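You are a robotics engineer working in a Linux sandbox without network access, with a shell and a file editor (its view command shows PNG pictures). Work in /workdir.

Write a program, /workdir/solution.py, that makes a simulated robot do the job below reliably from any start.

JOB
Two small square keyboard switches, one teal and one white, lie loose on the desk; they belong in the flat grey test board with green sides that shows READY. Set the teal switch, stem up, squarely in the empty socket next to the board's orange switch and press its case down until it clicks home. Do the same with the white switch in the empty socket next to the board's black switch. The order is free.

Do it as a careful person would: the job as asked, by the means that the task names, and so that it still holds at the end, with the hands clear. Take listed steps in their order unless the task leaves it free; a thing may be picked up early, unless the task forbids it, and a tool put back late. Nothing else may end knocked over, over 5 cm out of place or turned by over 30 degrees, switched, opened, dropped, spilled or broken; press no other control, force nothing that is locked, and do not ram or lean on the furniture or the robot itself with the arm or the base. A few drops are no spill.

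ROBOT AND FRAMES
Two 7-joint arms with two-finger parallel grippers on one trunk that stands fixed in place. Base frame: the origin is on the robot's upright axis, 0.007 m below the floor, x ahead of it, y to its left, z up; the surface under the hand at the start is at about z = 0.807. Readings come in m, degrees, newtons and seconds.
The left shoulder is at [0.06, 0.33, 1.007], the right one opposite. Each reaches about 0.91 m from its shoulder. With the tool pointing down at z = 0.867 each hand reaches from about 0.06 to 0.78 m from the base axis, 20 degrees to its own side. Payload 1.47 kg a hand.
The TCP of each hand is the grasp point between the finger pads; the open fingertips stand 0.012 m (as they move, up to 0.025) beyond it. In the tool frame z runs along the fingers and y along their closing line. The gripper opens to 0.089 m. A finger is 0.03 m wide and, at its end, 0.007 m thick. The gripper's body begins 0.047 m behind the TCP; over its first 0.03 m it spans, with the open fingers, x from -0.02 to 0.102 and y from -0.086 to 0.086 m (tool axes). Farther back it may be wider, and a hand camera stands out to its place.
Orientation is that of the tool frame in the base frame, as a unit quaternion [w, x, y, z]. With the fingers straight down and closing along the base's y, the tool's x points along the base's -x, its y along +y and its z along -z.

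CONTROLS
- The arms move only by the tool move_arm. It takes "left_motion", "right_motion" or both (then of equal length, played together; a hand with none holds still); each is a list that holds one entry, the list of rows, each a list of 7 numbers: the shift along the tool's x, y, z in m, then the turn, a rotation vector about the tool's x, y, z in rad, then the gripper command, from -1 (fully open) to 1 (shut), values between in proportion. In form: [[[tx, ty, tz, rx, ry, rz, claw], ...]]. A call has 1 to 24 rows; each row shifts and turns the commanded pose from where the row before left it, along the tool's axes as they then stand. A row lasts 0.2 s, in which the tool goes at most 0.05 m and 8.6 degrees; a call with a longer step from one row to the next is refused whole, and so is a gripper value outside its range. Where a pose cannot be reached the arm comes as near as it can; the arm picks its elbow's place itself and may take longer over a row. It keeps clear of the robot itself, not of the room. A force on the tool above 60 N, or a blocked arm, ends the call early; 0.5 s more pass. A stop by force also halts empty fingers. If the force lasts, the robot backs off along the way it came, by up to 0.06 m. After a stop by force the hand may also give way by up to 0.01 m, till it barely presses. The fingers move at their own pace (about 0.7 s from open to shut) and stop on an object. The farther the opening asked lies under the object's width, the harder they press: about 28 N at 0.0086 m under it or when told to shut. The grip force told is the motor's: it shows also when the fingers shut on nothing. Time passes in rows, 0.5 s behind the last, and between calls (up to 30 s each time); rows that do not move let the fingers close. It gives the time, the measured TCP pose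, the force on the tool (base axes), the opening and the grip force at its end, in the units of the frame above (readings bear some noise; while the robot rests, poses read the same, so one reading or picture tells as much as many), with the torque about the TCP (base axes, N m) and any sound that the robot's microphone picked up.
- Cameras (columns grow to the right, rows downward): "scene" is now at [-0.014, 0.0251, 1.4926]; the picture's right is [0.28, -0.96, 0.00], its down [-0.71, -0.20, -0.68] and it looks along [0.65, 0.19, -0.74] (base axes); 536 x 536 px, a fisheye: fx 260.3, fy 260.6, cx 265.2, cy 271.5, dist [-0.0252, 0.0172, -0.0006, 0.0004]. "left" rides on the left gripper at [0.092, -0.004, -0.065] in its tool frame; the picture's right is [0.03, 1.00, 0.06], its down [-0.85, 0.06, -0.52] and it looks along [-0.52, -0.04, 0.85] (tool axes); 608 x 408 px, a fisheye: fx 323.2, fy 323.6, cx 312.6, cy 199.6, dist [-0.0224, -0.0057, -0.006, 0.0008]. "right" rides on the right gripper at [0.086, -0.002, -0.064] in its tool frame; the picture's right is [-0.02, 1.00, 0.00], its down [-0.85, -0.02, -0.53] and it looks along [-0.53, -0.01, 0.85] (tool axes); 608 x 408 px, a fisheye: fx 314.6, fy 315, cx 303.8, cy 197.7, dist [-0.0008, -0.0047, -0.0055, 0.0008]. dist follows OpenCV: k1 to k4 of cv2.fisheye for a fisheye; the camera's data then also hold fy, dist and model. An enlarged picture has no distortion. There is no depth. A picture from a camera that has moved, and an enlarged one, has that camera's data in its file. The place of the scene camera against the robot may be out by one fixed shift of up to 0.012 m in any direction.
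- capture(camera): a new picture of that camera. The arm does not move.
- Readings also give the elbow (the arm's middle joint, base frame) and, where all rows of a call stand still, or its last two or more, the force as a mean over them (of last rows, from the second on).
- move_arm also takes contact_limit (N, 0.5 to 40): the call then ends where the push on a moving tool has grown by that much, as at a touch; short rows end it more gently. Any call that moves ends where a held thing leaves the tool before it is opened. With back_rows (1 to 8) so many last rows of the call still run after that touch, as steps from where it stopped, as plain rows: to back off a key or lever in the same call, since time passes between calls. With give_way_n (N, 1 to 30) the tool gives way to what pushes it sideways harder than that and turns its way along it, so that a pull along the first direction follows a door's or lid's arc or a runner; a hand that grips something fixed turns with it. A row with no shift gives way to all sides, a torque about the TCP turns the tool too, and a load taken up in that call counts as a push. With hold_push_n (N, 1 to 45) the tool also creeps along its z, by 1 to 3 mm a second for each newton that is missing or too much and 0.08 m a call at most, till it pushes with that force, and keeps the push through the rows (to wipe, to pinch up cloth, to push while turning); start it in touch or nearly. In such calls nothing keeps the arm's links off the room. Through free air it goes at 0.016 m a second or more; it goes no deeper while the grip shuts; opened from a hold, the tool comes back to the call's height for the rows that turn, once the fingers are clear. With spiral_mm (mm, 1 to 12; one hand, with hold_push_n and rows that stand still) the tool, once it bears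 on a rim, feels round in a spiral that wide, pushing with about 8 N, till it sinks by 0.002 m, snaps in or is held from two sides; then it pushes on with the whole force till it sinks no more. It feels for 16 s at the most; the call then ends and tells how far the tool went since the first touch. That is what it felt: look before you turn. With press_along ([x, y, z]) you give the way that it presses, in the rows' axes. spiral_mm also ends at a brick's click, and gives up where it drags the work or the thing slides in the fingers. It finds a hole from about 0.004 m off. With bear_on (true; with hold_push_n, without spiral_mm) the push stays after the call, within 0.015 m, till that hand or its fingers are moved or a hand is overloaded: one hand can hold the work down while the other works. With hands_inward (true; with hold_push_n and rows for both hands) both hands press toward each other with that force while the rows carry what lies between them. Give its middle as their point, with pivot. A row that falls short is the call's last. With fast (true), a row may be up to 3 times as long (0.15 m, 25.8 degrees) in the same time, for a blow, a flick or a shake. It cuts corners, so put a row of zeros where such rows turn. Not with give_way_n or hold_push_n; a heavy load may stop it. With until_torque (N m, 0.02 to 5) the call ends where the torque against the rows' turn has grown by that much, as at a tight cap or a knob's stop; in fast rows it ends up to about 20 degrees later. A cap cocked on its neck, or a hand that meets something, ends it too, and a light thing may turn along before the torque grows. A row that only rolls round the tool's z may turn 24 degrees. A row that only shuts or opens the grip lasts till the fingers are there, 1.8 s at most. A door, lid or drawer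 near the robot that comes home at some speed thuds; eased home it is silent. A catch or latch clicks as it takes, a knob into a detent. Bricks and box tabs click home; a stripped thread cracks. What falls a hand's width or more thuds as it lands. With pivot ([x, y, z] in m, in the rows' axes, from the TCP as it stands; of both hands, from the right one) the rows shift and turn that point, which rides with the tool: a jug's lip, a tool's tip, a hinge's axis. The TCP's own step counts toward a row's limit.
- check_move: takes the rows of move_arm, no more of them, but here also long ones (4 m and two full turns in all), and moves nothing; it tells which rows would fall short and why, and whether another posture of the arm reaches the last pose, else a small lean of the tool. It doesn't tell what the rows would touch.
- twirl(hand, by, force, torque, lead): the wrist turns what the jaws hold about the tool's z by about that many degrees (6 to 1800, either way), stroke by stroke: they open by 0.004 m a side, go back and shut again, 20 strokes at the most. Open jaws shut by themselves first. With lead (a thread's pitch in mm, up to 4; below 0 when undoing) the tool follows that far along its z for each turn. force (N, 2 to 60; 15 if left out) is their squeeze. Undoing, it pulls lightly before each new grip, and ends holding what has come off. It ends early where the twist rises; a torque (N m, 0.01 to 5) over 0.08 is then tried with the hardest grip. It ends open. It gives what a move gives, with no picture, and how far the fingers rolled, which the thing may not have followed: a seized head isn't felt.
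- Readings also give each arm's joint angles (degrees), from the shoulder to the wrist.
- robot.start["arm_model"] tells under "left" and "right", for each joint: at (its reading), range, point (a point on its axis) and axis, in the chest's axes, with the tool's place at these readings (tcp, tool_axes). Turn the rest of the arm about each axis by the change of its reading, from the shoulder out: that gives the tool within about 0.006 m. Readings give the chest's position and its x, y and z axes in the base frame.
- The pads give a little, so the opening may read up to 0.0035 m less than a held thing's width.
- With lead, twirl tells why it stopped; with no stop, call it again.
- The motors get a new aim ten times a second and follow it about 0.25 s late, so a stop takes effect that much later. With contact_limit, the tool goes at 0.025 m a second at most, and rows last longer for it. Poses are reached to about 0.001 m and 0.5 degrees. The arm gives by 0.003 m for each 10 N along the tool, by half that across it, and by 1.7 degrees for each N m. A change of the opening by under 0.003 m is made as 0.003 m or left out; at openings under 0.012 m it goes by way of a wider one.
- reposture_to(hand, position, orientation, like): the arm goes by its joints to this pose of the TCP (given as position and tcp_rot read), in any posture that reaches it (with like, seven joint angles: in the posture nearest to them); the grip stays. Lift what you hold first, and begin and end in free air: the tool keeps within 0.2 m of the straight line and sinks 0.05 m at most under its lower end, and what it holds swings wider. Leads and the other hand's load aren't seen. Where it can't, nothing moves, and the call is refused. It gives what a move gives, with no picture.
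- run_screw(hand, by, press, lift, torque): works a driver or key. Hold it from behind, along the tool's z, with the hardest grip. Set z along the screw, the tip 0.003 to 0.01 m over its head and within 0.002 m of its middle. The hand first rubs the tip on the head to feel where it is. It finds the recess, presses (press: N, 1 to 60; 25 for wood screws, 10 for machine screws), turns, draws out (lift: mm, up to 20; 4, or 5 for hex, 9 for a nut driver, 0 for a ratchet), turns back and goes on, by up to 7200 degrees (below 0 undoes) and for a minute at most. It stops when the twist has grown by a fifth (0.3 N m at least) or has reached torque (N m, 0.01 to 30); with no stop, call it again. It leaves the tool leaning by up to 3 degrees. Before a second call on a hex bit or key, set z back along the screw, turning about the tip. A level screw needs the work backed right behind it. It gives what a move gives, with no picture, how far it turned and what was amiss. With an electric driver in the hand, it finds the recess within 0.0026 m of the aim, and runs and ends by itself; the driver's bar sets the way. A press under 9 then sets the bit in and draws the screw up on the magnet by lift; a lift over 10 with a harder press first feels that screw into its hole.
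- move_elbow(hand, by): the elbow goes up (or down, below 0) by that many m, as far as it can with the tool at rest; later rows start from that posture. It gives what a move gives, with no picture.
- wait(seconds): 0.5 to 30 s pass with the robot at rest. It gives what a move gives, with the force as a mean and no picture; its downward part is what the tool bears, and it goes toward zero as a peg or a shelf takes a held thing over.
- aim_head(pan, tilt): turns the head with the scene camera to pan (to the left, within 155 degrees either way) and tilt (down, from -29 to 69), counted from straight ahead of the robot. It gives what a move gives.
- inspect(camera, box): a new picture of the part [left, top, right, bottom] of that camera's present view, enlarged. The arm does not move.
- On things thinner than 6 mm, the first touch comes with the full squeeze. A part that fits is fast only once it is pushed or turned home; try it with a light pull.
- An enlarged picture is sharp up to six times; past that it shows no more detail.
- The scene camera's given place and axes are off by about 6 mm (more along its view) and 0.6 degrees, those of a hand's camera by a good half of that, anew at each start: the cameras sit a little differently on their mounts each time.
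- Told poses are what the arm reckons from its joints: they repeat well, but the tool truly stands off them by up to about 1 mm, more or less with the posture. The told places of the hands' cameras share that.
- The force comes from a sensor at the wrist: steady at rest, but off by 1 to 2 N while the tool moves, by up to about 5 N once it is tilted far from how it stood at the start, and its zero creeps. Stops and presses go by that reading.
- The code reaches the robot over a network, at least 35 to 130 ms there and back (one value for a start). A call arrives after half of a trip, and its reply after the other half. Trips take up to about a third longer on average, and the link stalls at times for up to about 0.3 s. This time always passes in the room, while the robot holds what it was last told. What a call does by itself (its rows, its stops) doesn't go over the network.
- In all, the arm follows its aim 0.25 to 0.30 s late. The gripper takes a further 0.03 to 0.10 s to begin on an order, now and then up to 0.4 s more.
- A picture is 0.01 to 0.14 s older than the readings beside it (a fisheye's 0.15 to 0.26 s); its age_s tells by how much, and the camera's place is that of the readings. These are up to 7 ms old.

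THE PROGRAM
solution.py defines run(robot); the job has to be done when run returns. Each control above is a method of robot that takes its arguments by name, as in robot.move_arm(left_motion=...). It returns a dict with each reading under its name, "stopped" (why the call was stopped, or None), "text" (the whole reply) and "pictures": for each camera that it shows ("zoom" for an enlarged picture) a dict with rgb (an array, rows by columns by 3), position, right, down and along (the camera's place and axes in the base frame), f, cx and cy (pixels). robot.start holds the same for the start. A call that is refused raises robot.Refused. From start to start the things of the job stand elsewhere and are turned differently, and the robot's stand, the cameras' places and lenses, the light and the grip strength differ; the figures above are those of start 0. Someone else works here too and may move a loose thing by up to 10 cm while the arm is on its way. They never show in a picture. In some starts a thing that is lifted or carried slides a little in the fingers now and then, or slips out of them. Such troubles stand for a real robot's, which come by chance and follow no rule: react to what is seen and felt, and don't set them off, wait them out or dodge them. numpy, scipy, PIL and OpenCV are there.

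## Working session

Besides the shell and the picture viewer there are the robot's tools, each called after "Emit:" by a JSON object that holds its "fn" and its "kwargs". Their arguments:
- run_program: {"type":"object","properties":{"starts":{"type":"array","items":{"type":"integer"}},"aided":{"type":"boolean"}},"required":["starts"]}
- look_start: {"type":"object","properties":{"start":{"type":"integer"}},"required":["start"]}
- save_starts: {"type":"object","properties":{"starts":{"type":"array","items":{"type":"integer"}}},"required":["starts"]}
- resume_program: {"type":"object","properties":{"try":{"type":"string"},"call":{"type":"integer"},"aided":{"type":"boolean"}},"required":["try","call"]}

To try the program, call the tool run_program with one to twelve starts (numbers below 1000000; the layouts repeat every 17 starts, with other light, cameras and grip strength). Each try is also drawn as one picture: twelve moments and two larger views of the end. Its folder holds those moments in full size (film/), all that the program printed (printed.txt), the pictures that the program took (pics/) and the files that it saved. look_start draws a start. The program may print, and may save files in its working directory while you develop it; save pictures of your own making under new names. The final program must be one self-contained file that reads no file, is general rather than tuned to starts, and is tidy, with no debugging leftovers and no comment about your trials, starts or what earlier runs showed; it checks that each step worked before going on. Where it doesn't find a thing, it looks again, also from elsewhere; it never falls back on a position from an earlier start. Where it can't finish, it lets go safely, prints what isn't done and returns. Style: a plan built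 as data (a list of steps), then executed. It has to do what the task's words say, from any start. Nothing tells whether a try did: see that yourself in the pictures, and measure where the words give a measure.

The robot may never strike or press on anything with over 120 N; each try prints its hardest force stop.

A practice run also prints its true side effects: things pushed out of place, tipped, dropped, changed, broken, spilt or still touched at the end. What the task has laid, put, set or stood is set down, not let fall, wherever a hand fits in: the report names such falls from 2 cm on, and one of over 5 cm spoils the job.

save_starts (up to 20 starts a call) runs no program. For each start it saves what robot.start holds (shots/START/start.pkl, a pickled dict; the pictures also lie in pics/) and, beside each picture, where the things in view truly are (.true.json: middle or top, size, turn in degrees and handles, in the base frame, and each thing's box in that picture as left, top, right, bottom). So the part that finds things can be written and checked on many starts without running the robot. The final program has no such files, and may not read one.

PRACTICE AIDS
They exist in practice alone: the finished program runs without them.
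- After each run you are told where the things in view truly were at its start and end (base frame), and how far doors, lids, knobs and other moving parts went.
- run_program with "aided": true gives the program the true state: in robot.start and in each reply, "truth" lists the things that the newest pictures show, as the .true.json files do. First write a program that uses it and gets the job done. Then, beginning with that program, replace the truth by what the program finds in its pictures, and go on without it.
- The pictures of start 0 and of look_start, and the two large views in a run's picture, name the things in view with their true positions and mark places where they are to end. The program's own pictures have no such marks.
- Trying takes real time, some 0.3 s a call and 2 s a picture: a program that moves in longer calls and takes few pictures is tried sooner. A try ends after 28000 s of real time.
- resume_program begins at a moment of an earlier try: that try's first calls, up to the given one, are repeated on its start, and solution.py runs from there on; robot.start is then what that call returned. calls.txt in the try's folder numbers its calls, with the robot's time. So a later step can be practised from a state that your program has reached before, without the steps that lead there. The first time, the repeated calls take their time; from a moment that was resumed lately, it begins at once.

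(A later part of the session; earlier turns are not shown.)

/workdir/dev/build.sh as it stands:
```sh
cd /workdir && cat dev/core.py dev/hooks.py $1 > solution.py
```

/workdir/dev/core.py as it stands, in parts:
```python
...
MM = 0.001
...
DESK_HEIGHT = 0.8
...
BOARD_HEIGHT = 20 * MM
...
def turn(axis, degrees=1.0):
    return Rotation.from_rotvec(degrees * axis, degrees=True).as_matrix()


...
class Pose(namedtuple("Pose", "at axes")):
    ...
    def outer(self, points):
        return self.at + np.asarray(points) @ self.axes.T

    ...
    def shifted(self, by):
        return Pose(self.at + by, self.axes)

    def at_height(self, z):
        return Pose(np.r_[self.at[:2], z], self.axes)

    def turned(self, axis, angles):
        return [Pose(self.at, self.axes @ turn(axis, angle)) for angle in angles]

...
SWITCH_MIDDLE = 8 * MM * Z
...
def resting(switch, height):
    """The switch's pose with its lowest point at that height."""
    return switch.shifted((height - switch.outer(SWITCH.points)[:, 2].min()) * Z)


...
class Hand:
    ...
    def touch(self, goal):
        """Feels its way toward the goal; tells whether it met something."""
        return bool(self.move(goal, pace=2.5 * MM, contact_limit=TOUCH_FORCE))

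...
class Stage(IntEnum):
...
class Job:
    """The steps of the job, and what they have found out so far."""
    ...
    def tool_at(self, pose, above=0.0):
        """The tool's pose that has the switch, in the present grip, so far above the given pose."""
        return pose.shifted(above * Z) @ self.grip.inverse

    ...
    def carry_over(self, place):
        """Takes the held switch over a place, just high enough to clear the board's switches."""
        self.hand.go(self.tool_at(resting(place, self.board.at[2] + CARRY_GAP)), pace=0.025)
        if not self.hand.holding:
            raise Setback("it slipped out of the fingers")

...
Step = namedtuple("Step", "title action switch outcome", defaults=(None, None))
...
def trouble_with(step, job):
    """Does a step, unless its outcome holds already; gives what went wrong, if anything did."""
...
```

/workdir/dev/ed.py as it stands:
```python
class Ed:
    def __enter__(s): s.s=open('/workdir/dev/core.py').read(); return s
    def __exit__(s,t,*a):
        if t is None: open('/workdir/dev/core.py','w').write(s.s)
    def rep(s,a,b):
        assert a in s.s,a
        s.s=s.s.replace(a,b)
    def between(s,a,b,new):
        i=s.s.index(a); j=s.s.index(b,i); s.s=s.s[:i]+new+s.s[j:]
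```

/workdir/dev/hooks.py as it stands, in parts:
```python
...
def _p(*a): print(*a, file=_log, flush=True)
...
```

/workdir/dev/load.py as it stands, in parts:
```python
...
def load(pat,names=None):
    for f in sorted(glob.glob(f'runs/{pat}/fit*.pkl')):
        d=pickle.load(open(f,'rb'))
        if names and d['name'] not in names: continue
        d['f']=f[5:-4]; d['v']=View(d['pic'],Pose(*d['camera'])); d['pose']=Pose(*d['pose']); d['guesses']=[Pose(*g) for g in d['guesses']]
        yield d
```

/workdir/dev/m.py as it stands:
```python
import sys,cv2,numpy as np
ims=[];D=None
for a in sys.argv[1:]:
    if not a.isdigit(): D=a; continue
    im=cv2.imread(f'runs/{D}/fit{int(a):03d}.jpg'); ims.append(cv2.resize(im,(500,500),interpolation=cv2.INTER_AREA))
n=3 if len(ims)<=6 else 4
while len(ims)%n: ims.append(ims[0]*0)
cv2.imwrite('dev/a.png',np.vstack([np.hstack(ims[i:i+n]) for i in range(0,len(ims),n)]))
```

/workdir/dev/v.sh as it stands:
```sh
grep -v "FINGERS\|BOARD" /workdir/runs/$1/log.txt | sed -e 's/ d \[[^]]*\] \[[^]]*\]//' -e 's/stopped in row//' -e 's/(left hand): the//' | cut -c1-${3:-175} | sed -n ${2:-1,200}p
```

View /workdir/runs/024_start105/film.png

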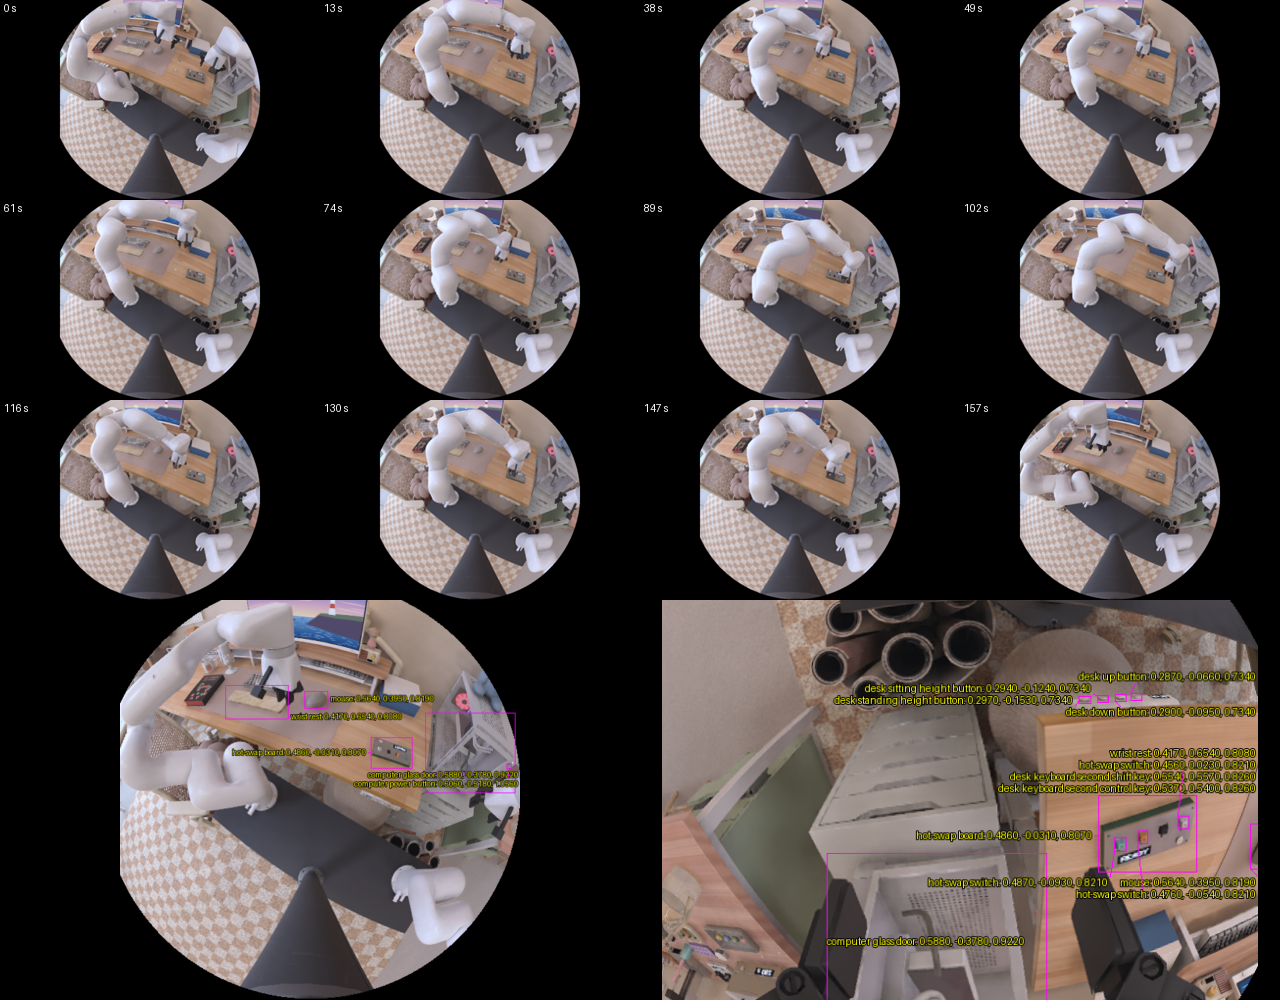

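```bash
cd /workdir && cat > dev/ends.py <<'E'
import sys,glob,json,cv2,numpy as np
ims=[]
for D in sorted(glob.glob(f'runs/{sys.argv[1]}_*')):
    Z=sorted(glob.glob(D+'/pics/*_zoom.png'),key=lambda f:int(f.split('/')[-1].split('_')[0]))
    F=[json.load(open(z[:-4]+'.json')) for z in Z]
    f=[j.get('f',j.get('fx')) for j in F]; hz=[j['position'][2] for j in F]
    wide=[z for z,a,h in zip(Z,f,hz) if a<1500 and h>1.05]
    for z in (wide[-1],Z[-1]):
        im=cv2.resize(cv2.imread(z),(300,300),interpolation=cv2.INTER_AREA); cv2.putText(im,D.split('start')[1],(4,20),0,.7,(0,255,255),2); ims.append(im)
while len(ims)%6: ims.append(ims[0]*0)
cv2.imwrite('dev/a.png',np.vstack([np.hstack(ims[i:i+6]) for i in range(0,len(ims),6)]))
E
python3 dev/ends.py 024
```

```text
(no output)
```

View /workdir/dev/a.png

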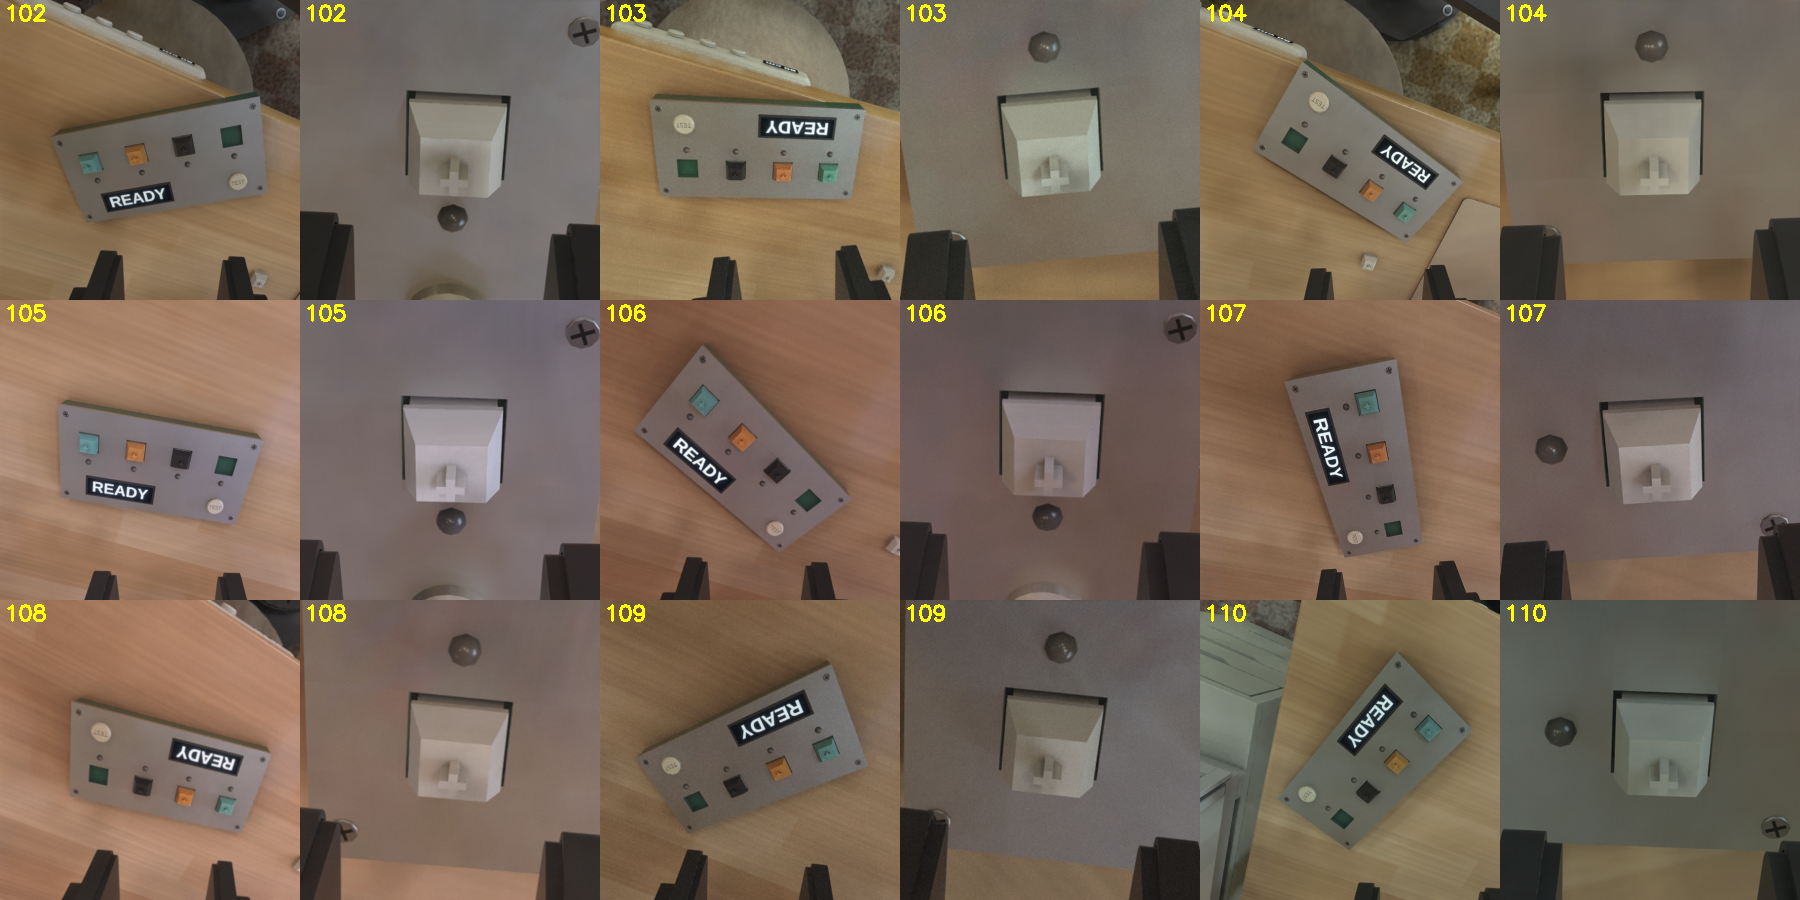

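```bash
cd /workdir/dev && cp core.py core_v2.py && cat > e28.py <<'E'
from ed import Ed
with Ed() as e:
    e.rep('''        """Frees the hand; a switch that it carries is first set down at the switch's noted pose."""
        hand = self.hand
        if hand.holding and switch.stage < Stage.INSERTED:
            self.carry_over(self.held)
            self.carry_over(switch.pose)
            hand.touch(self.tool_at(switch.pose, -5 * MM))
''','''        """Frees the hand; a switch that it carries is first set down, as near to its noted pose as it can be."""
        hand = self.hand
        if hand.holding and switch.stage < Stage.INSERTED:
            with suppress(Setback):
                self.carry_over(self.held)
                self.carry_over(switch.pose)
            if hand.holding:
                hand.touch(self.tool_at(resting(self.held, self.desk_height), -5 * MM))
''')
    e.rep('''    def look_round(self, near):
''','''    @property
    def desk_height(self):
        return self.board.at[2] - BOARD_HEIGHT

    def look_round(self, near):
''')
    e.rep("height = (pose.outer(SWITCH_MIDDLE) - self.board.at)[2] + BOARD_HEIGHT\n            if share > least and 0 < height < 45 * MM:","if share > least and 0 < pose.outer(SWITCH_MIDDLE)[2] - self.desk_height < 45 * MM:")
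    e.rep("at_height(self.board.at[2] - BOARD_HEIGHT)","at_height(self.desk_height)")
    e.rep("resting(goal, self.board.at[2] - BOARD_HEIGHT)","resting(goal, self.desk_height)")
    e.rep('''        for _ in range(3):
            if trouble_with(Step("free the hand", Job.let_go, switch), job) is None:
                break
''','''        trouble_with(Step("free the hand", Job.let_go, switch), job)
''')
    e.rep('''where it was")
        hand.clicked = False
''','''where it was")
''')
    e.rep('''        """Feels its way toward the goal; tells whether it met something."""
''','''        """Feels its way toward the goal, and listens anew for a click; tells whether it met something."""
        self.clicked = False
''')
    e.rep("DESK_HEIGHT = 0.8\n","ROUGH_DESK_HEIGHT = 0.8\n")
    e.rep("= DESK_HEIGHT + 0.11","= ROUGH_DESK_HEIGHT + 0.11")
    e.rep("= DESK_HEIGHT + 0.22","= ROUGH_DESK_HEIGHT + 0.22")
    e.rep("DESK_MIDDLE, DESK_HEIGHT + BOARD_HEIGHT","DESK_MIDDLE, ROUGH_DESK_HEIGHT + BOARD_HEIGHT")
E
python3 e28.py; cat > x5.py <<'E'

_cnt = {}
def _once(key):
    _cnt[key] = _cnt.get(key, 0) + 1
    return _cnt[key]
def _rng(self, n): return np.random.default_rng(int(abs(self.robot.start['left_position'][0]) * 1e4) * 10 + n)
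def _off(rng, d): return d * turn(Z, rng.uniform(0, 360))[0]
_ap, _pu, _si = Job.approach, Job.pick_up, Job.set_in
def _approach(self, s):
    if _once('a' + s.colour) == 1 and s.colour == 'teal':
        s.pose = s.pose.shifted(_off(_rng(self, 1), .08)); _p('FAKE far')
    return _ap(self, s)
def _pick(self, s):
    if _once('p' + s.colour) == 1:
        r = _rng(self, 2 + len(s.colour)); s.pose = s.pose.shifted(_off(r, r.uniform(.006, .016))).turned(Z, [r.uniform(-25, 25)])[0]; _p('FAKE near')
    return _pu(self, s)
def _set(self, s):
    if _once('s' + s.colour) == 1:
        r = _rng(self, 3 + len(s.colour)); o = _off(r, r.uniform(.01, .06)) if s.colour == 'teal' else self.board.axes @ [-.04, 0, 0]
        self.board = self.board.shifted(o); s.socket = s.socket.shifted(o); _p('FAKE board', o * 1000)
    return _si(self, s)
Job.approach, Job.pick_up, Job.set_in = _approach, _pick, _set
E
cd .. && sh dev/build.sh dev/x5.py; awk 'length>120' dev/core.py; grep -n "DESK_HEIGHT" dev/core.py
```

```text
24:ROUGH_DESK_HEIGHT = 0.8
30:TRAVEL_HEIGHT = ROUGH_DESK_HEIGHT + 0.11
31:SURVEY_HEIGHT = ROUGH_DESK_HEIGHT + 0.22
288:        frame = Pose(np.r_[DESK_MIDDLE, ROUGH_DESK_HEIGHT + BOARD_HEIGHT], turn(Z, yaw))
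```

Emit:
{"fn": "run_program", "kwargs": {"starts": [10,11,12], "aided": true}}

```text
start 10: the program ran to its end; ended at 631 s after 297 calls; force stops 0; side effects: none; picture: runs/025_start10/film.png
truly, at the start (base frame, m): hot-swap board middle [0.4, -0.049, 0.814], turned 119.0 degrees; hot-swap switch middle [0.396, -0.074, 0.829], turned 119.0 degrees; hot-swap switch middle [0.377, -0.039, 0.829], turned 119.0 degrees; hot-swap board test button middle [0.393, 0.016, 0.826], slid to -0.0 (shut 0.0, open 0.002); mouse middle [0.6, 0.364, 0.827], turned -101.0 degrees; mouse scroll wheel middle [0.628, 0.352, 0.834], turned to 0.0 degrees (shut 0.0, open 360.0); desk keyboard second control key middle [0.587, 0.511, 0.834], slid to -0.0 (shut 0.0, open 0.004); desk keyboard menu key middle [0.585, 0.534, 0.834], slid to -0.0 (shut 0.0, open 0.004); desk keyboard second shift key middle [0.605, 0.526, 0.833], slid to -0.0 (shut 0.0, open 0.004); hot-swap switch middle [0.45, 0.149, 0.812], turned -83.0 degrees; computer glass door middle [0.554, -0.408, 0.929], turned to 0.0 degrees (shut 0.0, open 100.0); desk keyboard enter key middle [0.624, 0.522, 0.833], slid to -0.0 (shut 0.0, open 0.004); hot-swap switch middle [0.544, 0.151, 0.812], turned -85.0 degrees; desk keyboard function key middle [0.584, 0.558, 0.834], slid to -0.0 (shut 0.0, open 0.004); desk keyboard backslash key middle [0.643, 0.517, 0.834], slid to -0.0 (shut 0.0, open 0.004); desk keyboard slash key middle [0.602, 0.562, 0.833], slid to -0.0 (shut 0.0, open 0.004)
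truly, at the end (base frame, m): hot-swap board middle [0.395, -0.049, 0.815], turned 119.0 degrees; computer glass door middle [0.554, -0.408, 0.929], turned to 0.0 degrees (shut 0.0, open 100.0); hot-swap switch middle [0.411, -0.109, 0.829], turned -62.0 degrees; hot-swap switch middle [0.392, -0.074, 0.829], turned 119.0 degrees; desk standing height button middle [0.285, -0.157, 0.742], slid to -0.0 (shut 0.0, open 0.002); desk sitting height button middle [0.284, -0.128, 0.742], slid to -0.0 (shut 0.0, open 0.002); hot-swap switch middle [0.373, -0.039, 0.829], turned 119.0 degrees; desk down button middle [0.284, -0.099, 0.742], slid to -0.0 (shut 0.0, open 0.002); mouse middle [0.6, 0.364, 0.827], turned -101.0 degrees; hot-swap board test button middle [0.389, 0.016, 0.827], slid to -0.0 (shut 0.0, open 0.002); hot-swap switch middle [0.354, -0.003, 0.829], turned 29.0 degrees; desk up button middle [0.283, -0.07, 0.742], slid to -0.0 (shut 0.0, open 0.002); desk keyboard second control key middle [0.587, 0.511, 0.834], slid to -0.0 (shut 0.0, open 0.004); desk keyboard menu key middle [0.585, 0.534, 0.834], slid to -0.0 (shut 0.0, open 0.004); wrist rest middle [0.477, 0.635, 0.816], turned -87.0 degrees
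truly, parts that move: hot-swap board test button slides from 0 (shut) to 2 (open) mm: -0 at the start, -0 to -0 on the way, -0 at the end; mouse scroll wheel turns from 0 (shut) to 360 (open) degrees: 0 at the start, 0 to 0 on the way, 0 at the end; desk keyboard second control key slides from 0 (shut) to 4 (open) mm: -0 at the start, -0 to -0 on the way, -0 at the end; desk keyboard menu key slides from 0 (shut) to 4 (open) mm: -0 at the start, -0 to -0 on the way, -0 at the end; desk keyboard second shift key slides from 0 (shut) to 4 (open) mm: -0 at the start, -0 to -0 on the way, -0 at the end; computer glass door turns from 0 (shut) to 100 (open) degrees: 0 at the start, 0 to 0 on the way, 0 at the end; desk keyboard enter key slides from 0 (shut) to 4 (open) mm: -0 at the start, -0 to -0 on the way, -0 at the end; desk keyboard function key slides from 0 (shut) to 4 (open) mm: -0 at the start, -0 to -0 on the way, -0 at the end
Could not go to the teal switch: the camera does not make it out where it was
Could not pick up the teal switch: the fingers met something on the way down
Could not set the teal switch in its socket: the empty socket is no longer where it was
Could not pick up the white switch: the fingers met something on the way down
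Could not set the white switch in its socket: the arm does not reach
Done: seating the teal switch next to the orange one.
Done: seating the white switch next to the black one.
time 630.9 fits 132

start 11: the program ran to its end; ended at 383 s after 309 calls; force stops 0; side effects: none; picture: runs/025_start11/film.png
truly, at the start (base frame, m): hot-swap board middle [0.42, -0.128, 0.805], turned -1.0 degrees; hot-swap switch middle [0.44, -0.114, 0.819], turned -1.0 degrees; hot-swap board test button middle [0.479, -0.155, 0.817], slid to -0.0 (shut 0.0, open 0.002); hot-swap switch middle [0.4, -0.113, 0.819], turned -1.0 degrees; hot-swap switch middle [0.462, 0.107, 0.803], turned -83.0 degrees; hot-swap switch middle [0.546, 0.104, 0.803], turned -84.0 degrees; mouse middle [0.602, 0.324, 0.818], turned -100.0 degrees; mouse scroll wheel middle [0.63, 0.312, 0.825], turned to 0.0 degrees (shut 0.0, open 360.0); desk down button middle [0.288, -0.142, 0.732], slid to -0.0 (shut 0.0, open 0.002); desk sitting height button middle [0.289, -0.171, 0.732], slid to -0.0 (shut 0.0, open 0.002); desk up button middle [0.287, -0.113, 0.732], slid to -0.0 (shut 0.0, open 0.002); computer glass door middle [0.56, -0.449, 0.92], turned to 0.0 degrees (shut 0.0, open 100.0); desk standing height button middle [0.29, -0.2, 0.732], slid to -0.0 (shut 0.0, open 0.002); desk keyboard second control key middle [0.588, 0.47, 0.824], slid to -0.0 (shut 0.0, open 0.004); desk keyboard menu key middle [0.586, 0.494, 0.824], slid to -0.0 (shut 0.0, open 0.004); desk keyboard second shift key middle [0.606, 0.485, 0.824], slid to -0.0 (shut 0.0, open 0.004)
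truly, at the end (base frame, m): hot-swap board middle [0.417, -0.124, 0.805], turned -2.0 degrees; computer glass door middle [0.56, -0.449, 0.92], turned to 0.0 degrees (shut 0.0, open 100.0); hot-swap switch middle [0.357, -0.107, 0.82], turned -92.0 degrees; hot-swap switch middle [0.397, -0.109, 0.82], turned -2.0 degrees; hot-swap switch middle [0.437, -0.111, 0.836], turned -93.0 degrees; desk standing height button middle [0.29, -0.2, 0.732], slid to -0.0 (shut 0.0, open 0.002); hot-swap board test button middle [0.476, -0.152, 0.817], slid to -0.0 (shut 0.0, open 0.002); hot-swap switch middle [0.437, -0.11, 0.82], turned -2.0 degrees; desk sitting height button middle [0.289, -0.171, 0.732], slid to -0.0 (shut 0.0, open 0.002); desk down button middle [0.288, -0.142, 0.732], slid to -0.0 (shut 0.0, open 0.002); desk up button middle [0.287, -0.113, 0.732], slid to -0.0 (shut 0.0, open 0.002); mouse middle [0.602, 0.324, 0.818], turned -100.0 degrees; desk keyboard second control key middle [0.588, 0.47, 0.824], slid to -0.0 (shut 0.0, open 0.004); wrist rest middle [0.477, 0.593, 0.807], turned -86.0 degrees; desk keyboard menu key middle [0.586, 0.494, 0.824], slid to -0.0 (shut 0.0, open 0.004); desk keyboard function key middle [0.585, 0.517, 0.824], slid to -0.0 (shut 0.0, open 0.004)
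truly, parts that move: hot-swap board test button slides from 0 (shut) to 2 (open) mm: -0 at the start, -0 to -0 on the way, -0 at the end; mouse scroll wheel turns from 0 (shut) to 360 (open) degrees: 0 at the start, 0 to 0 on the way, 0 at the end; desk down button slides from 0 (shut) to 2 (open) mm: -0 at the start, -0 to -0 on the way, -0 at the end; desk sitting height button slides from 0 (shut) to 2 (open) mm: -0 at the start, -0 to -0 on the way, -0 at the end; desk up button slides from 0 (shut) to 2 (open) mm: -0 at the start, -0 to -0 on the way, -0 at the end; computer glass door turns from 0 (shut) to 100 (open) degrees: 0 at the start, 0 to 0 on the way, 0 at the end; desk standing height button slides from 0 (shut) to 2 (open) mm: -0 at the start, -0 to -0 on the way, -0 at the end; desk keyboard second control key slides from 0 (shut) to 4 (open) mm: -0 at the start, -0 to -0 on the way, -0 at the end
Could not go to the teal switch: the camera does not make it out where it was
Could not pick up the teal switch: the fingers met something on the way down
Could not set the teal switch in its socket: it keeps landing on the socket's rim
Could not pick up the white switch: the fingers met something on the way down
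Could not set the white switch in its socket: the arm does not reach
Could not find the board: it is not to be seen
Could not find the board: it is not to be seen
Could not find the board: it is not to be seen
Done: seating the teal switch next to the orange one.
NOT done: seating the white switch next to the black one.
time 382.8 fits 72

start 12: the program ran to its end; ended at 253 s after 208 calls; force stops 0; side effects: none; picture: runs/025_start12/film.png
truly, at the start (base frame, m): hot-swap board middle [0.464, -0.083, 0.816], turned 147.0 degrees; hot-swap switch middle [0.473, -0.106, 0.83], turned 147.0 degrees; hot-swap switch middle [0.439, -0.085, 0.83], turned 147.0 degrees; hot-swap board test button middle [0.427, -0.029, 0.828], slid to -0.0 (shut 0.0, open 0.002); hot-swap switch middle [0.439, 0.067, 0.814], turned -94.0 degrees; mouse middle [0.592, 0.281, 0.829], turned -105.0 degrees; hot-swap switch middle [0.517, 0.07, 0.814], turned -96.0 degrees; desk keyboard second control key middle [0.591, 0.428, 0.835], slid to -0.0 (shut 0.0, open 0.004); computer glass door middle [0.482, -0.484, 0.931], turned to 0.0 degrees (shut 0.0, open 100.0); desk keyboard menu key middle [0.592, 0.452, 0.835], slid to -0.0 (shut 0.0, open 0.004); desk keyboard second shift key middle [0.61, 0.442, 0.835], slid to -0.0 (shut 0.0, open 0.004); desk keyboard enter key middle [0.629, 0.437, 0.835], slid to -0.0 (shut 0.0, open 0.004); desk keyboard function key middle [0.592, 0.476, 0.835], slid to -0.0 (shut 0.0, open 0.004); desk keyboard backslash key middle [0.648, 0.429, 0.835], slid to -0.0 (shut 0.0, open 0.004); desk keyboard slash key middle [0.611, 0.478, 0.835], slid to -0.0 (shut 0.0, open 0.004); desk keyboard quote key middle [0.63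, 0.468, 0.835], slid to -0.0 (shut 0.0, open 0.004)
truly, at the end (base frame, m): hot-swap board middle [0.464, -0.082, 0.816], turned 147.0 degrees; computer glass door middle [0.482, -0.484, 0.931], turned to 0.0 degrees (shut 0.0, open 100.0); computer power button middle [0.476, -0.626, 1.066], slid to -0.0 (shut 0.0, open 0.002); hot-swap switch middle [0.439, -0.084, 0.831], turned 147.0 degrees; hot-swap switch middle [0.472, -0.105, 0.831], turned 147.0 degrees; hot-swap switch middle [0.405, -0.062, 0.831], turned -33.0 degrees; hot-swap switch middle [0.506, -0.127, 0.831], turned -33.0 degrees; mouse middle [0.592, 0.281, 0.829], turned -105.0 degrees; desk keyboard second control key middle [0.591, 0.428, 0.835], slid to -0.0 (shut 0.0, open 0.004); wrist rest middle [0.492, 0.561, 0.818], turned -91.0 degrees; desk keyboard menu key middle [0.592, 0.452, 0.835], slid to -0.0 (shut 0.0, open 0.004); hot-swap board test button middle [0.427, -0.028, 0.828], slid to -0.0 (shut 0.0, open 0.002); desk keyboard function key middle [0.592, 0.476, 0.835], slid to -0.0 (shut 0.0, open 0.004); desk keyboard second shift key middle [0.61, 0.442, 0.835], slid to -0.0 (shut 0.0, open 0.004); desk keyboard second alt key middle [0.593, 0.499, 0.835], slid to -0.0 (shut 0.0, open 0.004); desk keyboard slash key middle [0.611, 0.478, 0.835], slid to -0.0 (shut 0.0, open 0.004)
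truly, parts that move: hot-swap board test button slides from 0 (shut) to 2 (open) mm: -0 at the start, -0 to -0 on the way, -0 at the end; desk keyboard second control key slides from 0 (shut) to 4 (open) mm: -0 at the start, -0 to -0 on the way, -0 at the end; computer glass door turns from 0 (shut) to 100 (open) degrees: 0 at the start, 0 to 0 on the way, 0 at the end; desk keyboard menu key slides from 0 (shut) to 4 (open) mm: -0 at the start, -0 to -0 on the way, -0 at the end; desk keyboard second shift key slides from 0 (shut) to 4 (open) mm: -0 at the start, -0 to -0 on the way, -0 at the end; desk keyboard enter key slides from 0 (shut) to 4 (open) mm: -0 at the start, -0 to -0 on the way, -0 at the end; desk keyboard function key slides from 0 (shut) to 4 (open) mm: -0 at the start, -0 to -0 on the way, -0 at the end; desk keyboard backslash key slides from 0 (shut) to 4 (open) mm: -0 at the start, -0 to -0 on the way, -0 at the end
Could not go to the teal switch: the camera does not make it out where it was
Could not pick up the teal switch: the fingers met something on the way down
Could not set the teal switch in its socket: the empty socket is no longer where it was
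Could not pick up the white switch: the fingers met something on the way down
Could not set the white switch in its socket: the empty socket is no longer where it was
Could not find the board: the arm does not reach
Done: seating the teal switch next to the orange one.
Done: seating the white switch next to the black one.
time 253.4 fits 47
```

```bash
cd /workdir && for r in 025_start11 025_start10; do echo == $r; sh dev/v.sh $r 1,2000 250 | sed -e 's/J \[[^]]*\]//' | cut -c1-130 | awk '/FAKE board/{p=1} /STEP find the b/{p=0} p' | grep -v HELD | head -62; done; echo; grep -B4 "SETBACK find the board" runs/025_start12/log.txt | cut -c1-170;  grep "BOARD" runs/025_start11/log.txt | tail -8 | cut -c1-100
```

```text
== 025_start11
FAKE board [ -2.  -45.4   0. ]
    71 l 4  81.8 [0.5479, 0.1039, 0.8654] F [-0.2, -0.3, -0.4] w 0.0148 28.1   
    72 l 20  86.3 [0.3653, -0.1572, 0.8652] F [0.4, 0.0, -0.3] w 0.0148 27.8   
  fit18 SOCKET 0.87 at [ 363.5 -153.6  823.4] yaw -1.4 tilt 0.9 err [  3.2 -41.7   8.4] yaw -0.4
    76 l 4  90.1 [0.3715, -0.1526, 0.8489] F [0.1, -0.1, -0.5] w 0.0148 28.1   
    77 l 7 CL 91.7 [0.3719, -0.1531, 0.846] F [-0.2, 0.1, 0.5] w 0.0148 27.2   5  force on the tool changed by as much as was aske
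    78 l 4  93.0 [0.3751, -0.1536, 0.8658] F [0.1, -0.1, 0.2] w 0.0148 27.4   
  fit20 SOCKET 0.92 at [ 373.5 -152.1  809.4] yaw -1.3 tilt 0.8 err [ 13.2 -40.1  -5.6] yaw -0.3
    81 l 4  95.7 [0.3701, -0.152, 0.8498] F [0.3, -0.2, 0.0] w 0.0148 28.0   
    82 l 7 CL 97.4 [0.3703, -0.1523, 0.8461] F [0.1, -0.2, 0.2] w 0.0148 28.2   6  force on the tool changed by as much as was ask
    83 l 4  98.8 [0.3738, -0.1526, 0.8661] F [0.0, 0.0, 0.2] w 0.0148 27.9   
  fit22 SOCKET 0.92 at [ 373.8 -152.1  809.6] yaw -1.2 tilt 0.9 err [ 13.5 -40.1  -5.4] yaw -0.2
    87 l 4  102.5 [0.3693, -0.1529, 0.849] F [0.0, -0.3, 0.2] w 0.0148 28.4   
    88 l 7 CL 104.2 [0.3695, -0.1533, 0.8459] F [0.2, -0.1, 0.4] w 0.0148 28.5   5  force on the tool changed by as much as was as
    89 l 4  105.5 [0.3742, -0.1518, 0.8654] F [0.2, -0.2, -0.1] w 0.0148 27.2   
  fit24 SOCKET 0.92 at [ 373.6 -151.7  809.5] yaw -1.2 tilt 0.8 err [ 13.3 -39.8  -5.5] yaw -0.2
    92 l 4  108.2 [0.3708, -0.1509, 0.8495] F [0.0, 0.0, 0.2] w 0.0148 28.2   
    93 l 7 CL 109.9 [0.3713, -0.1512, 0.8461] F [0.2, -0.1, 0.7] w 0.0148 27.8   5  force on the tool changed by as much as was as
    94 l 4  111.3 [0.3748, -0.1519, 0.866] F [-0.1, -0.1, 0.0] w 0.0148 28.2   
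  fit26 SOCKET 0.92 at [ 373.7 -152.2  809.6] yaw -1.2 tilt 0.8 err [ 13.4 -40.3  -5.4] yaw -0.2
    98 l 4  115.0 [0.3693, -0.1516, 0.8499] F [0.1, 0.0, 0.0] w 0.0148 27.7   
    99 l 7 CL 116.6 [0.3697, -0.1519, 0.846] F [0.2, 0.0, 0.8] w 0.0148 27.6   5  force on the tool changed by as much as was aske
    100 l 4  118.0 [0.3743, -0.1527, 0.866] F [-0.2, -0.1, -0.1] w 0.0148 28.4   
  fit28 SOCKET 0.92 at [ 373.8 -152.2  809.6] yaw -1.2 tilt 0.8 err [ 13.5 -40.2  -5.4] yaw -0.2
    103 l 4  120.7 [0.3706, -0.1532, 0.8504] F [0.0, 0.1, 0.0] w 0.0148 28.2   
    104 l 7 CL 122.3 [0.3709, -0.1533, 0.846] F [0.5, -0.1, 0.2] w 0.0148 28.5   5  force on the tool changed by as much as was as
SETBACK set the teal switch in its socket it keeps landing on the socket's rim
    105 l 4  123.7 [0.371, -0.1534, 0.8654] F [0.1, 0.0, -0.1] w 0.0148 27.7   
    106 l 20  127.5 [0.5344, 0.0867, 0.8653] F [0.2, 0.5, 0.2] w 0.0 22.9   17  held thing left the tool; the commanded pose is no
    107 l 1  128.5 [0.5342, 0.0871, 0.8653] F [0.1, 0.2, -0.1] w 0.0242 0.0   
    108 l 3  129.7 [0.535, 0.0869, 0.8807] F [0.0, 0.1, 0.1] w 0.0242 0.1   
FAKE board [-40.    1.4  -0.4]
    196 l 4  234.1 [0.4601, 0.1042, 0.8662] F [0.1, 0.4, -0.2] w 0.0148 28.0   
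    197 l 14  237.5 [0.4451, -0.1096, 0.8658] F [0.0, 0.2, -0.3] w 0.0148 28.0   
  fit49 SOCKET 0.79 at [ 438.8 -110.3  815.4] yaw -2.1 tilt 0.7 err [ 1.3 -0.6  0.4] yaw -0.1
    200 l 4  240.2 [0.4432, -0.1114, 0.8593] F [1.1, 2.3, 10.4] w 0.0148 27.7   
    201 l 3  241.3 [0.4429, -0.1116, 0.8593] F [2.4, 4.1, 23.1] w 0.0148 27.6   
    202 l 3  242.5 [0.4429, -0.1119, 0.8592] F [2.5, 6.2, 35.2] w 0.0148 27.7   
SETBACK set the white switch in its socket the arm does not reach
    203 l 3  243.7 [0.4425, -0.112, 0.8593] F [6.1, 1.9, 24.6] w 0.0148 28.3   
    204 l 2  244.7 [0.4394, -0.1117, 0.8593] F [4.2, -0.7, 16.9] w 0.0148 27.8   
    205 l 3  245.9 [0.4391, -0.1115, 0.8594] F [0.4, -1.1, 8.8] w 0.0148 28.0   
    206 l 24 CL 247.1 [0.439, -0.1114, 0.8594] F [0.3, 0.2, 0.5] w 0.0148 27.7   3  force on the tool changed by as much as was as
    207 l 1  248.1 [0.439, -0.1114, 0.8593] F [0.4, 0.3, 0.1] w 0.0242 0.2   
    208 l 4  249.5 [0.439, -0.1113, 0.8796] F [0.0, 0.1, -0.1] w 0.0242 0.1   
== 025_start10
FAKE board [25.3 -6.3  0. ]
    77 l 4  131.9 [0.544, 0.1515, 0.8749] F [0.2, -0.4, -0.5] w 0.0147 26.8   
    78 l 18  136.1 [0.4458, -0.1117, 0.8751] F [0.3, -0.1, -0.2] w 0.0147 26.8   
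  fit26 SOCKET 0.51 at [ 443.2 -112.1  830.1] yaw 28.6 tilt 0.4 err [27.2 -3.3  6.1] yaw -0.4
SETBACK set the teal switch in its socket the empty socket is no longer where it was
    82 l 1  139.3 [0.4461, -0.1112, 0.8752] F [0.2, -0.1, -0.1] w 0.0147 26.6   
    83 l 18  143.5 [0.5437, 0.152, 0.8752] F [0.3, 0.0, -0.3] w 0.0147 27.2   
    84 l 24 CL 149.1 [0.5442, 0.1515, 0.8352] F [0.0, -0.3, 0.3] w 0.0147 26.7   24  force on the tool changed by as much as was a
    85 l 1  150.1 [0.5442, 0.1515, 0.8351] F [0.1, -0.4, -0.1] w 0.024 0.1   
    86 l 5  151.8 [0.5437, 0.1517, 0.8892] F [0.2, -0.1, -0.5] w 0.024 0.1   
FAKE board [ 19.2 -35.1  -0.1]
    168 l 4  251.9 [0.4501, 0.1496, 0.8755] F [0.2, -0.2, -0.6] w 0.0147 26.8   
    169 l 13  255.1 [0.3812, -0.0347, 0.8757] F [0.2, -0.3, -0.4] w 0.0147 27.2   
  fit45 SOCKET 0.79 at [376.5 -37.4 824.7] yaw 28.7 tilt 0.5 err [0.3 0.3 0.7] yaw -0.3
    173 l 4  258.9 [0.38, -0.0382, 0.8682] F [0.8, 2.5, 14.2] w 0.0147 26.5   
    174 l 3  260.1 [0.3795, -0.0389, 0.868] F [1.0, 5.2, 28.3] w 0.0152 26.8   
    175 l 3  261.4 [0.3795, -0.0396, 0.8668] F [2.6, 5.8, 37.7] w 0.0147 27.2   
SETBACK set the white switch in its socket the arm does not reach
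    176 l 3  262.6 [0.379, -0.0397, 0.867] F [5.3, 0.5, 23.9] w 0.0147 27.6   
    177 l 3  263.8 [0.3751, -0.0386, 0.8669] F [2.4, -0.7, 13.1] w 0.0147 27.0   
    178 l 3  265.0 [0.3753, -0.0361, 0.8669] F [-0.2, -0.1, 0.6] w 0.0147 26.9   
    179 l 24 CL 266.5 [0.3754, -0.0362, 0.867] F [0.0, 0.2, 0.3] w 0.0147 26.4   4  force on the tool changed by as much as was as
    180 l 1  267.5 [0.3754, -0.0362, 0.8669] F [0.0, 0.1, -0.2] w 0.024 0.0   
    181 l 4  268.9 [0.3757, -0.0359, 0.8887] F [0.1, -0.2, -0.3] w 0.024 0.0   

    168 l 4  199.3 [0.4391, 0.0672, 0.9102] F [-0.1, 0.0, -0.2] w 0.0251 0.1 J [134, -43, -87, 121, -46, 70, -115]  
    169 l 10  201.7 [0.4657, -0.0858, 1.0106] F [0.1, 0.0, 0.0] w 0.034 0.2 J [175, -54, -91, 78, -54, 96, -82]  
    170 l 4  202.6 [0.4668, -0.086, 1.012] F [0.1, -0.1, -0.1] w 0.034 0.0 J [175, -54, -91, 79, -54, 96, -82]  
    171 l 4  203.6 [0.4678, -0.0869, 1.0132] F [0.1, 0.1, -0.1] w 0.034 0.0 J [175, -55, -90, 78, -55, 96, -81]  
SETBACK find the board the arm does not reach
  fit64 BOARD 0.23 at [382.  252.1 826. ] yaw -88.3 tilt 0.3 d [-1.1 -4.   6. ] [ 0.2 -0.2  1.7] err
  fit65 BOARD 0.75 at [ 419.5 -123.5  815.4] yaw -2.0 tilt 0.6 d [ 3.5  0.5 -4.6] [ 0.4 -0.4 -2. ] e
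  fit66 BOARD 0.72 at [ 417.  -122.2  814.5] yaw -2.0 tilt 0.4 d [-2.   1.8 -5.5] [ 0.4  0.2 -2. ] e
  fit67 BOARD 0.00 at [269.3 163.5 833.6] yaw -160.0 tilt 0.0 d [-6.4  0.4 13.6] [ 0.  0. -4.] err [
  fit68 BOARD 0.24 at [ 425.6 -129.3  803.7] yaw 15.3 tilt 0.1 d [  2.8   8.4 -16.3] [ 0.1 -0.1 -2.7
  fit69 BOARD 0.66 at [ 419.8 -123.7  814.7] yaw -2.0 tilt 0.4 d [ 3.8 -5.7 -5.3] [ 0.2 -0.4 -2. ] e
  fit70 BOARD 0.00 at [247.6 210.8 830.6] yaw -172.0 tilt 0.0 d [-8.5  6.3 10.6] [ 0.  0. -4.] err [
  fit71 BOARD 0.23 at [378.4 254.7 834.7] yaw -88.2 tilt 0.4 d [-3.7 -4.6 14.7] [ 0.4 -0.1  1.8] err
```

```bash
cd /workdir && python3 dev/m.py 025_start11 18 20 49 65 025_start10 45 26; grep -h "J \[" runs/025_start12/log.txt | sed -e 's/F \[.*J/J/' | awk 'NR%3==0' | cut -c1-100 | head -40
```

```text
    9 l 7  13.7 [0.4695, 0.0505, 1.0201] J [72, 5, -40, 104, 3, 73, -123]  
    25 l 3  26.7 [0.4896, 0.1446, 0.8911] J [69, 7, -46, 124, 6, 51, -167]  
    32 l 11  36.8 [0.4594, 0.146, 1.0199] J [76, -11, -47, 116, -8, 72, -124]  
    45 l 4  47.6 [0.5083, 0.0761, 0.8572] J [72, 22, -46, 115, 20, 50, -152]  
    48 l 4  52.9 [0.5092, 0.0755, 0.9103] J [74, 17, -48, 112, 15, 57, -149]  
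    62 l 6  66.6 [0.517, 0.0721, 0.9093] J [72, 19, -47, 109, 16, 58, -165]  
    69 l 13 CL 74.9 [0.5166, 0.0713, 0.8368] J [70, 26, -43, 114, 23, 49, -170]  
    74 l 15  82.2 [0.5253, -0.1581, 0.8773] J [70, 54, -44, 62, 35, 76, -92]  
    79 l 24 CL 93.3 [0.5168, 0.0716, 0.8372] J [70, 26, -43, 114, 23, 48, -170] stopped in row 24 (l
    82 l 4  97.2 [0.5173, 0.0717, 0.9098] J [71, 18, -46, 110, 15, 58, -165]  
    94 l 6  109.4 [0.5183, 0.073, 0.9098] J [73, 20, -48, 109, 16, 58, -165]  
    101 l 13 CL 117.8 [0.5168, 0.0716, 0.8367] J [70, 26, -43, 114, 23, 48, -170]  
    106 l 13  124.5 [0.5104, -0.1239, 0.8779] J [76, 48, -47, 77, 35, 71, -96]  
    112 l 8  132.2 [0.5062, -0.1267, 0.8532] J [76, 49, -46, 79, 36, 67, -96]  
    118 l 4  138.2 [0.5065, -0.1273, 0.9095] J [75, 45, -46, 74, 32, 74, -94]  
    128 l 6  148.3 [0.4401, 0.0682, 0.9097] J [95, 4, -61, 124, 4, 53, -152]  
    135 l 13 CL 155.8 [0.4436, 0.0566, 0.8471] J [93, 19, -60, 126, 22, 47, -144] stopped in row 8 (
    138 l 8  160.8 [0.4349, -0.0813, 1.0197] J [94, 25, -59, 88, 22, 79, -122]  
    147 l 4  169.2 [0.4391, 0.0674, 0.8767] J [145, -16, -108, 126, -20, 51, -134]  
    157 l 1  179.4 [0.4389, 0.067, 0.8362] J [152, -21, -116, 128, -28, 46, -129]  
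    163 l 1  186.7 [0.4419, -0.0796, 0.8763] J [175, -42, -115, 101, -41, 66, -49]  
    166 l 1  196.3 [0.4386, 0.0672, 0.8361] J [140, -46, -98, 125, -54, 62, -111]  
    169 l 10  201.7 [0.4657, -0.0858, 1.0106] J [175, -54, -91, 78, -54, 96, -82]  
    172 l 3  204.8 [0.4546, -0.0854, 1.0193] J [175, -54, -89, 80, -54, 97, -78]  
    182 l 0  216.5 [0.2799, 0.3304, 1.077] J [47, -59, -24, 137, -21, 99, -150]  
    190 l 4  226.4 [0.4394, 0.0666, 0.8566] J [64, 8, -30, 128, 6, 45, -153]  
    195 l 4  233.2 [0.4387, 0.0659, 0.8771] J [64, 6, -29, 127, 4, 48, -152]  
    200 l 7 CL 240.7 [0.4053, -0.0622, 0.8536] J [78, 20, -31, 114, 14, 50, -84] stopped in row 7 (l
    203 l 4  245.2 [0.4057, -0.0615, 0.8902] J [78, 17, -32, 112, 11, 54, -82]  
```

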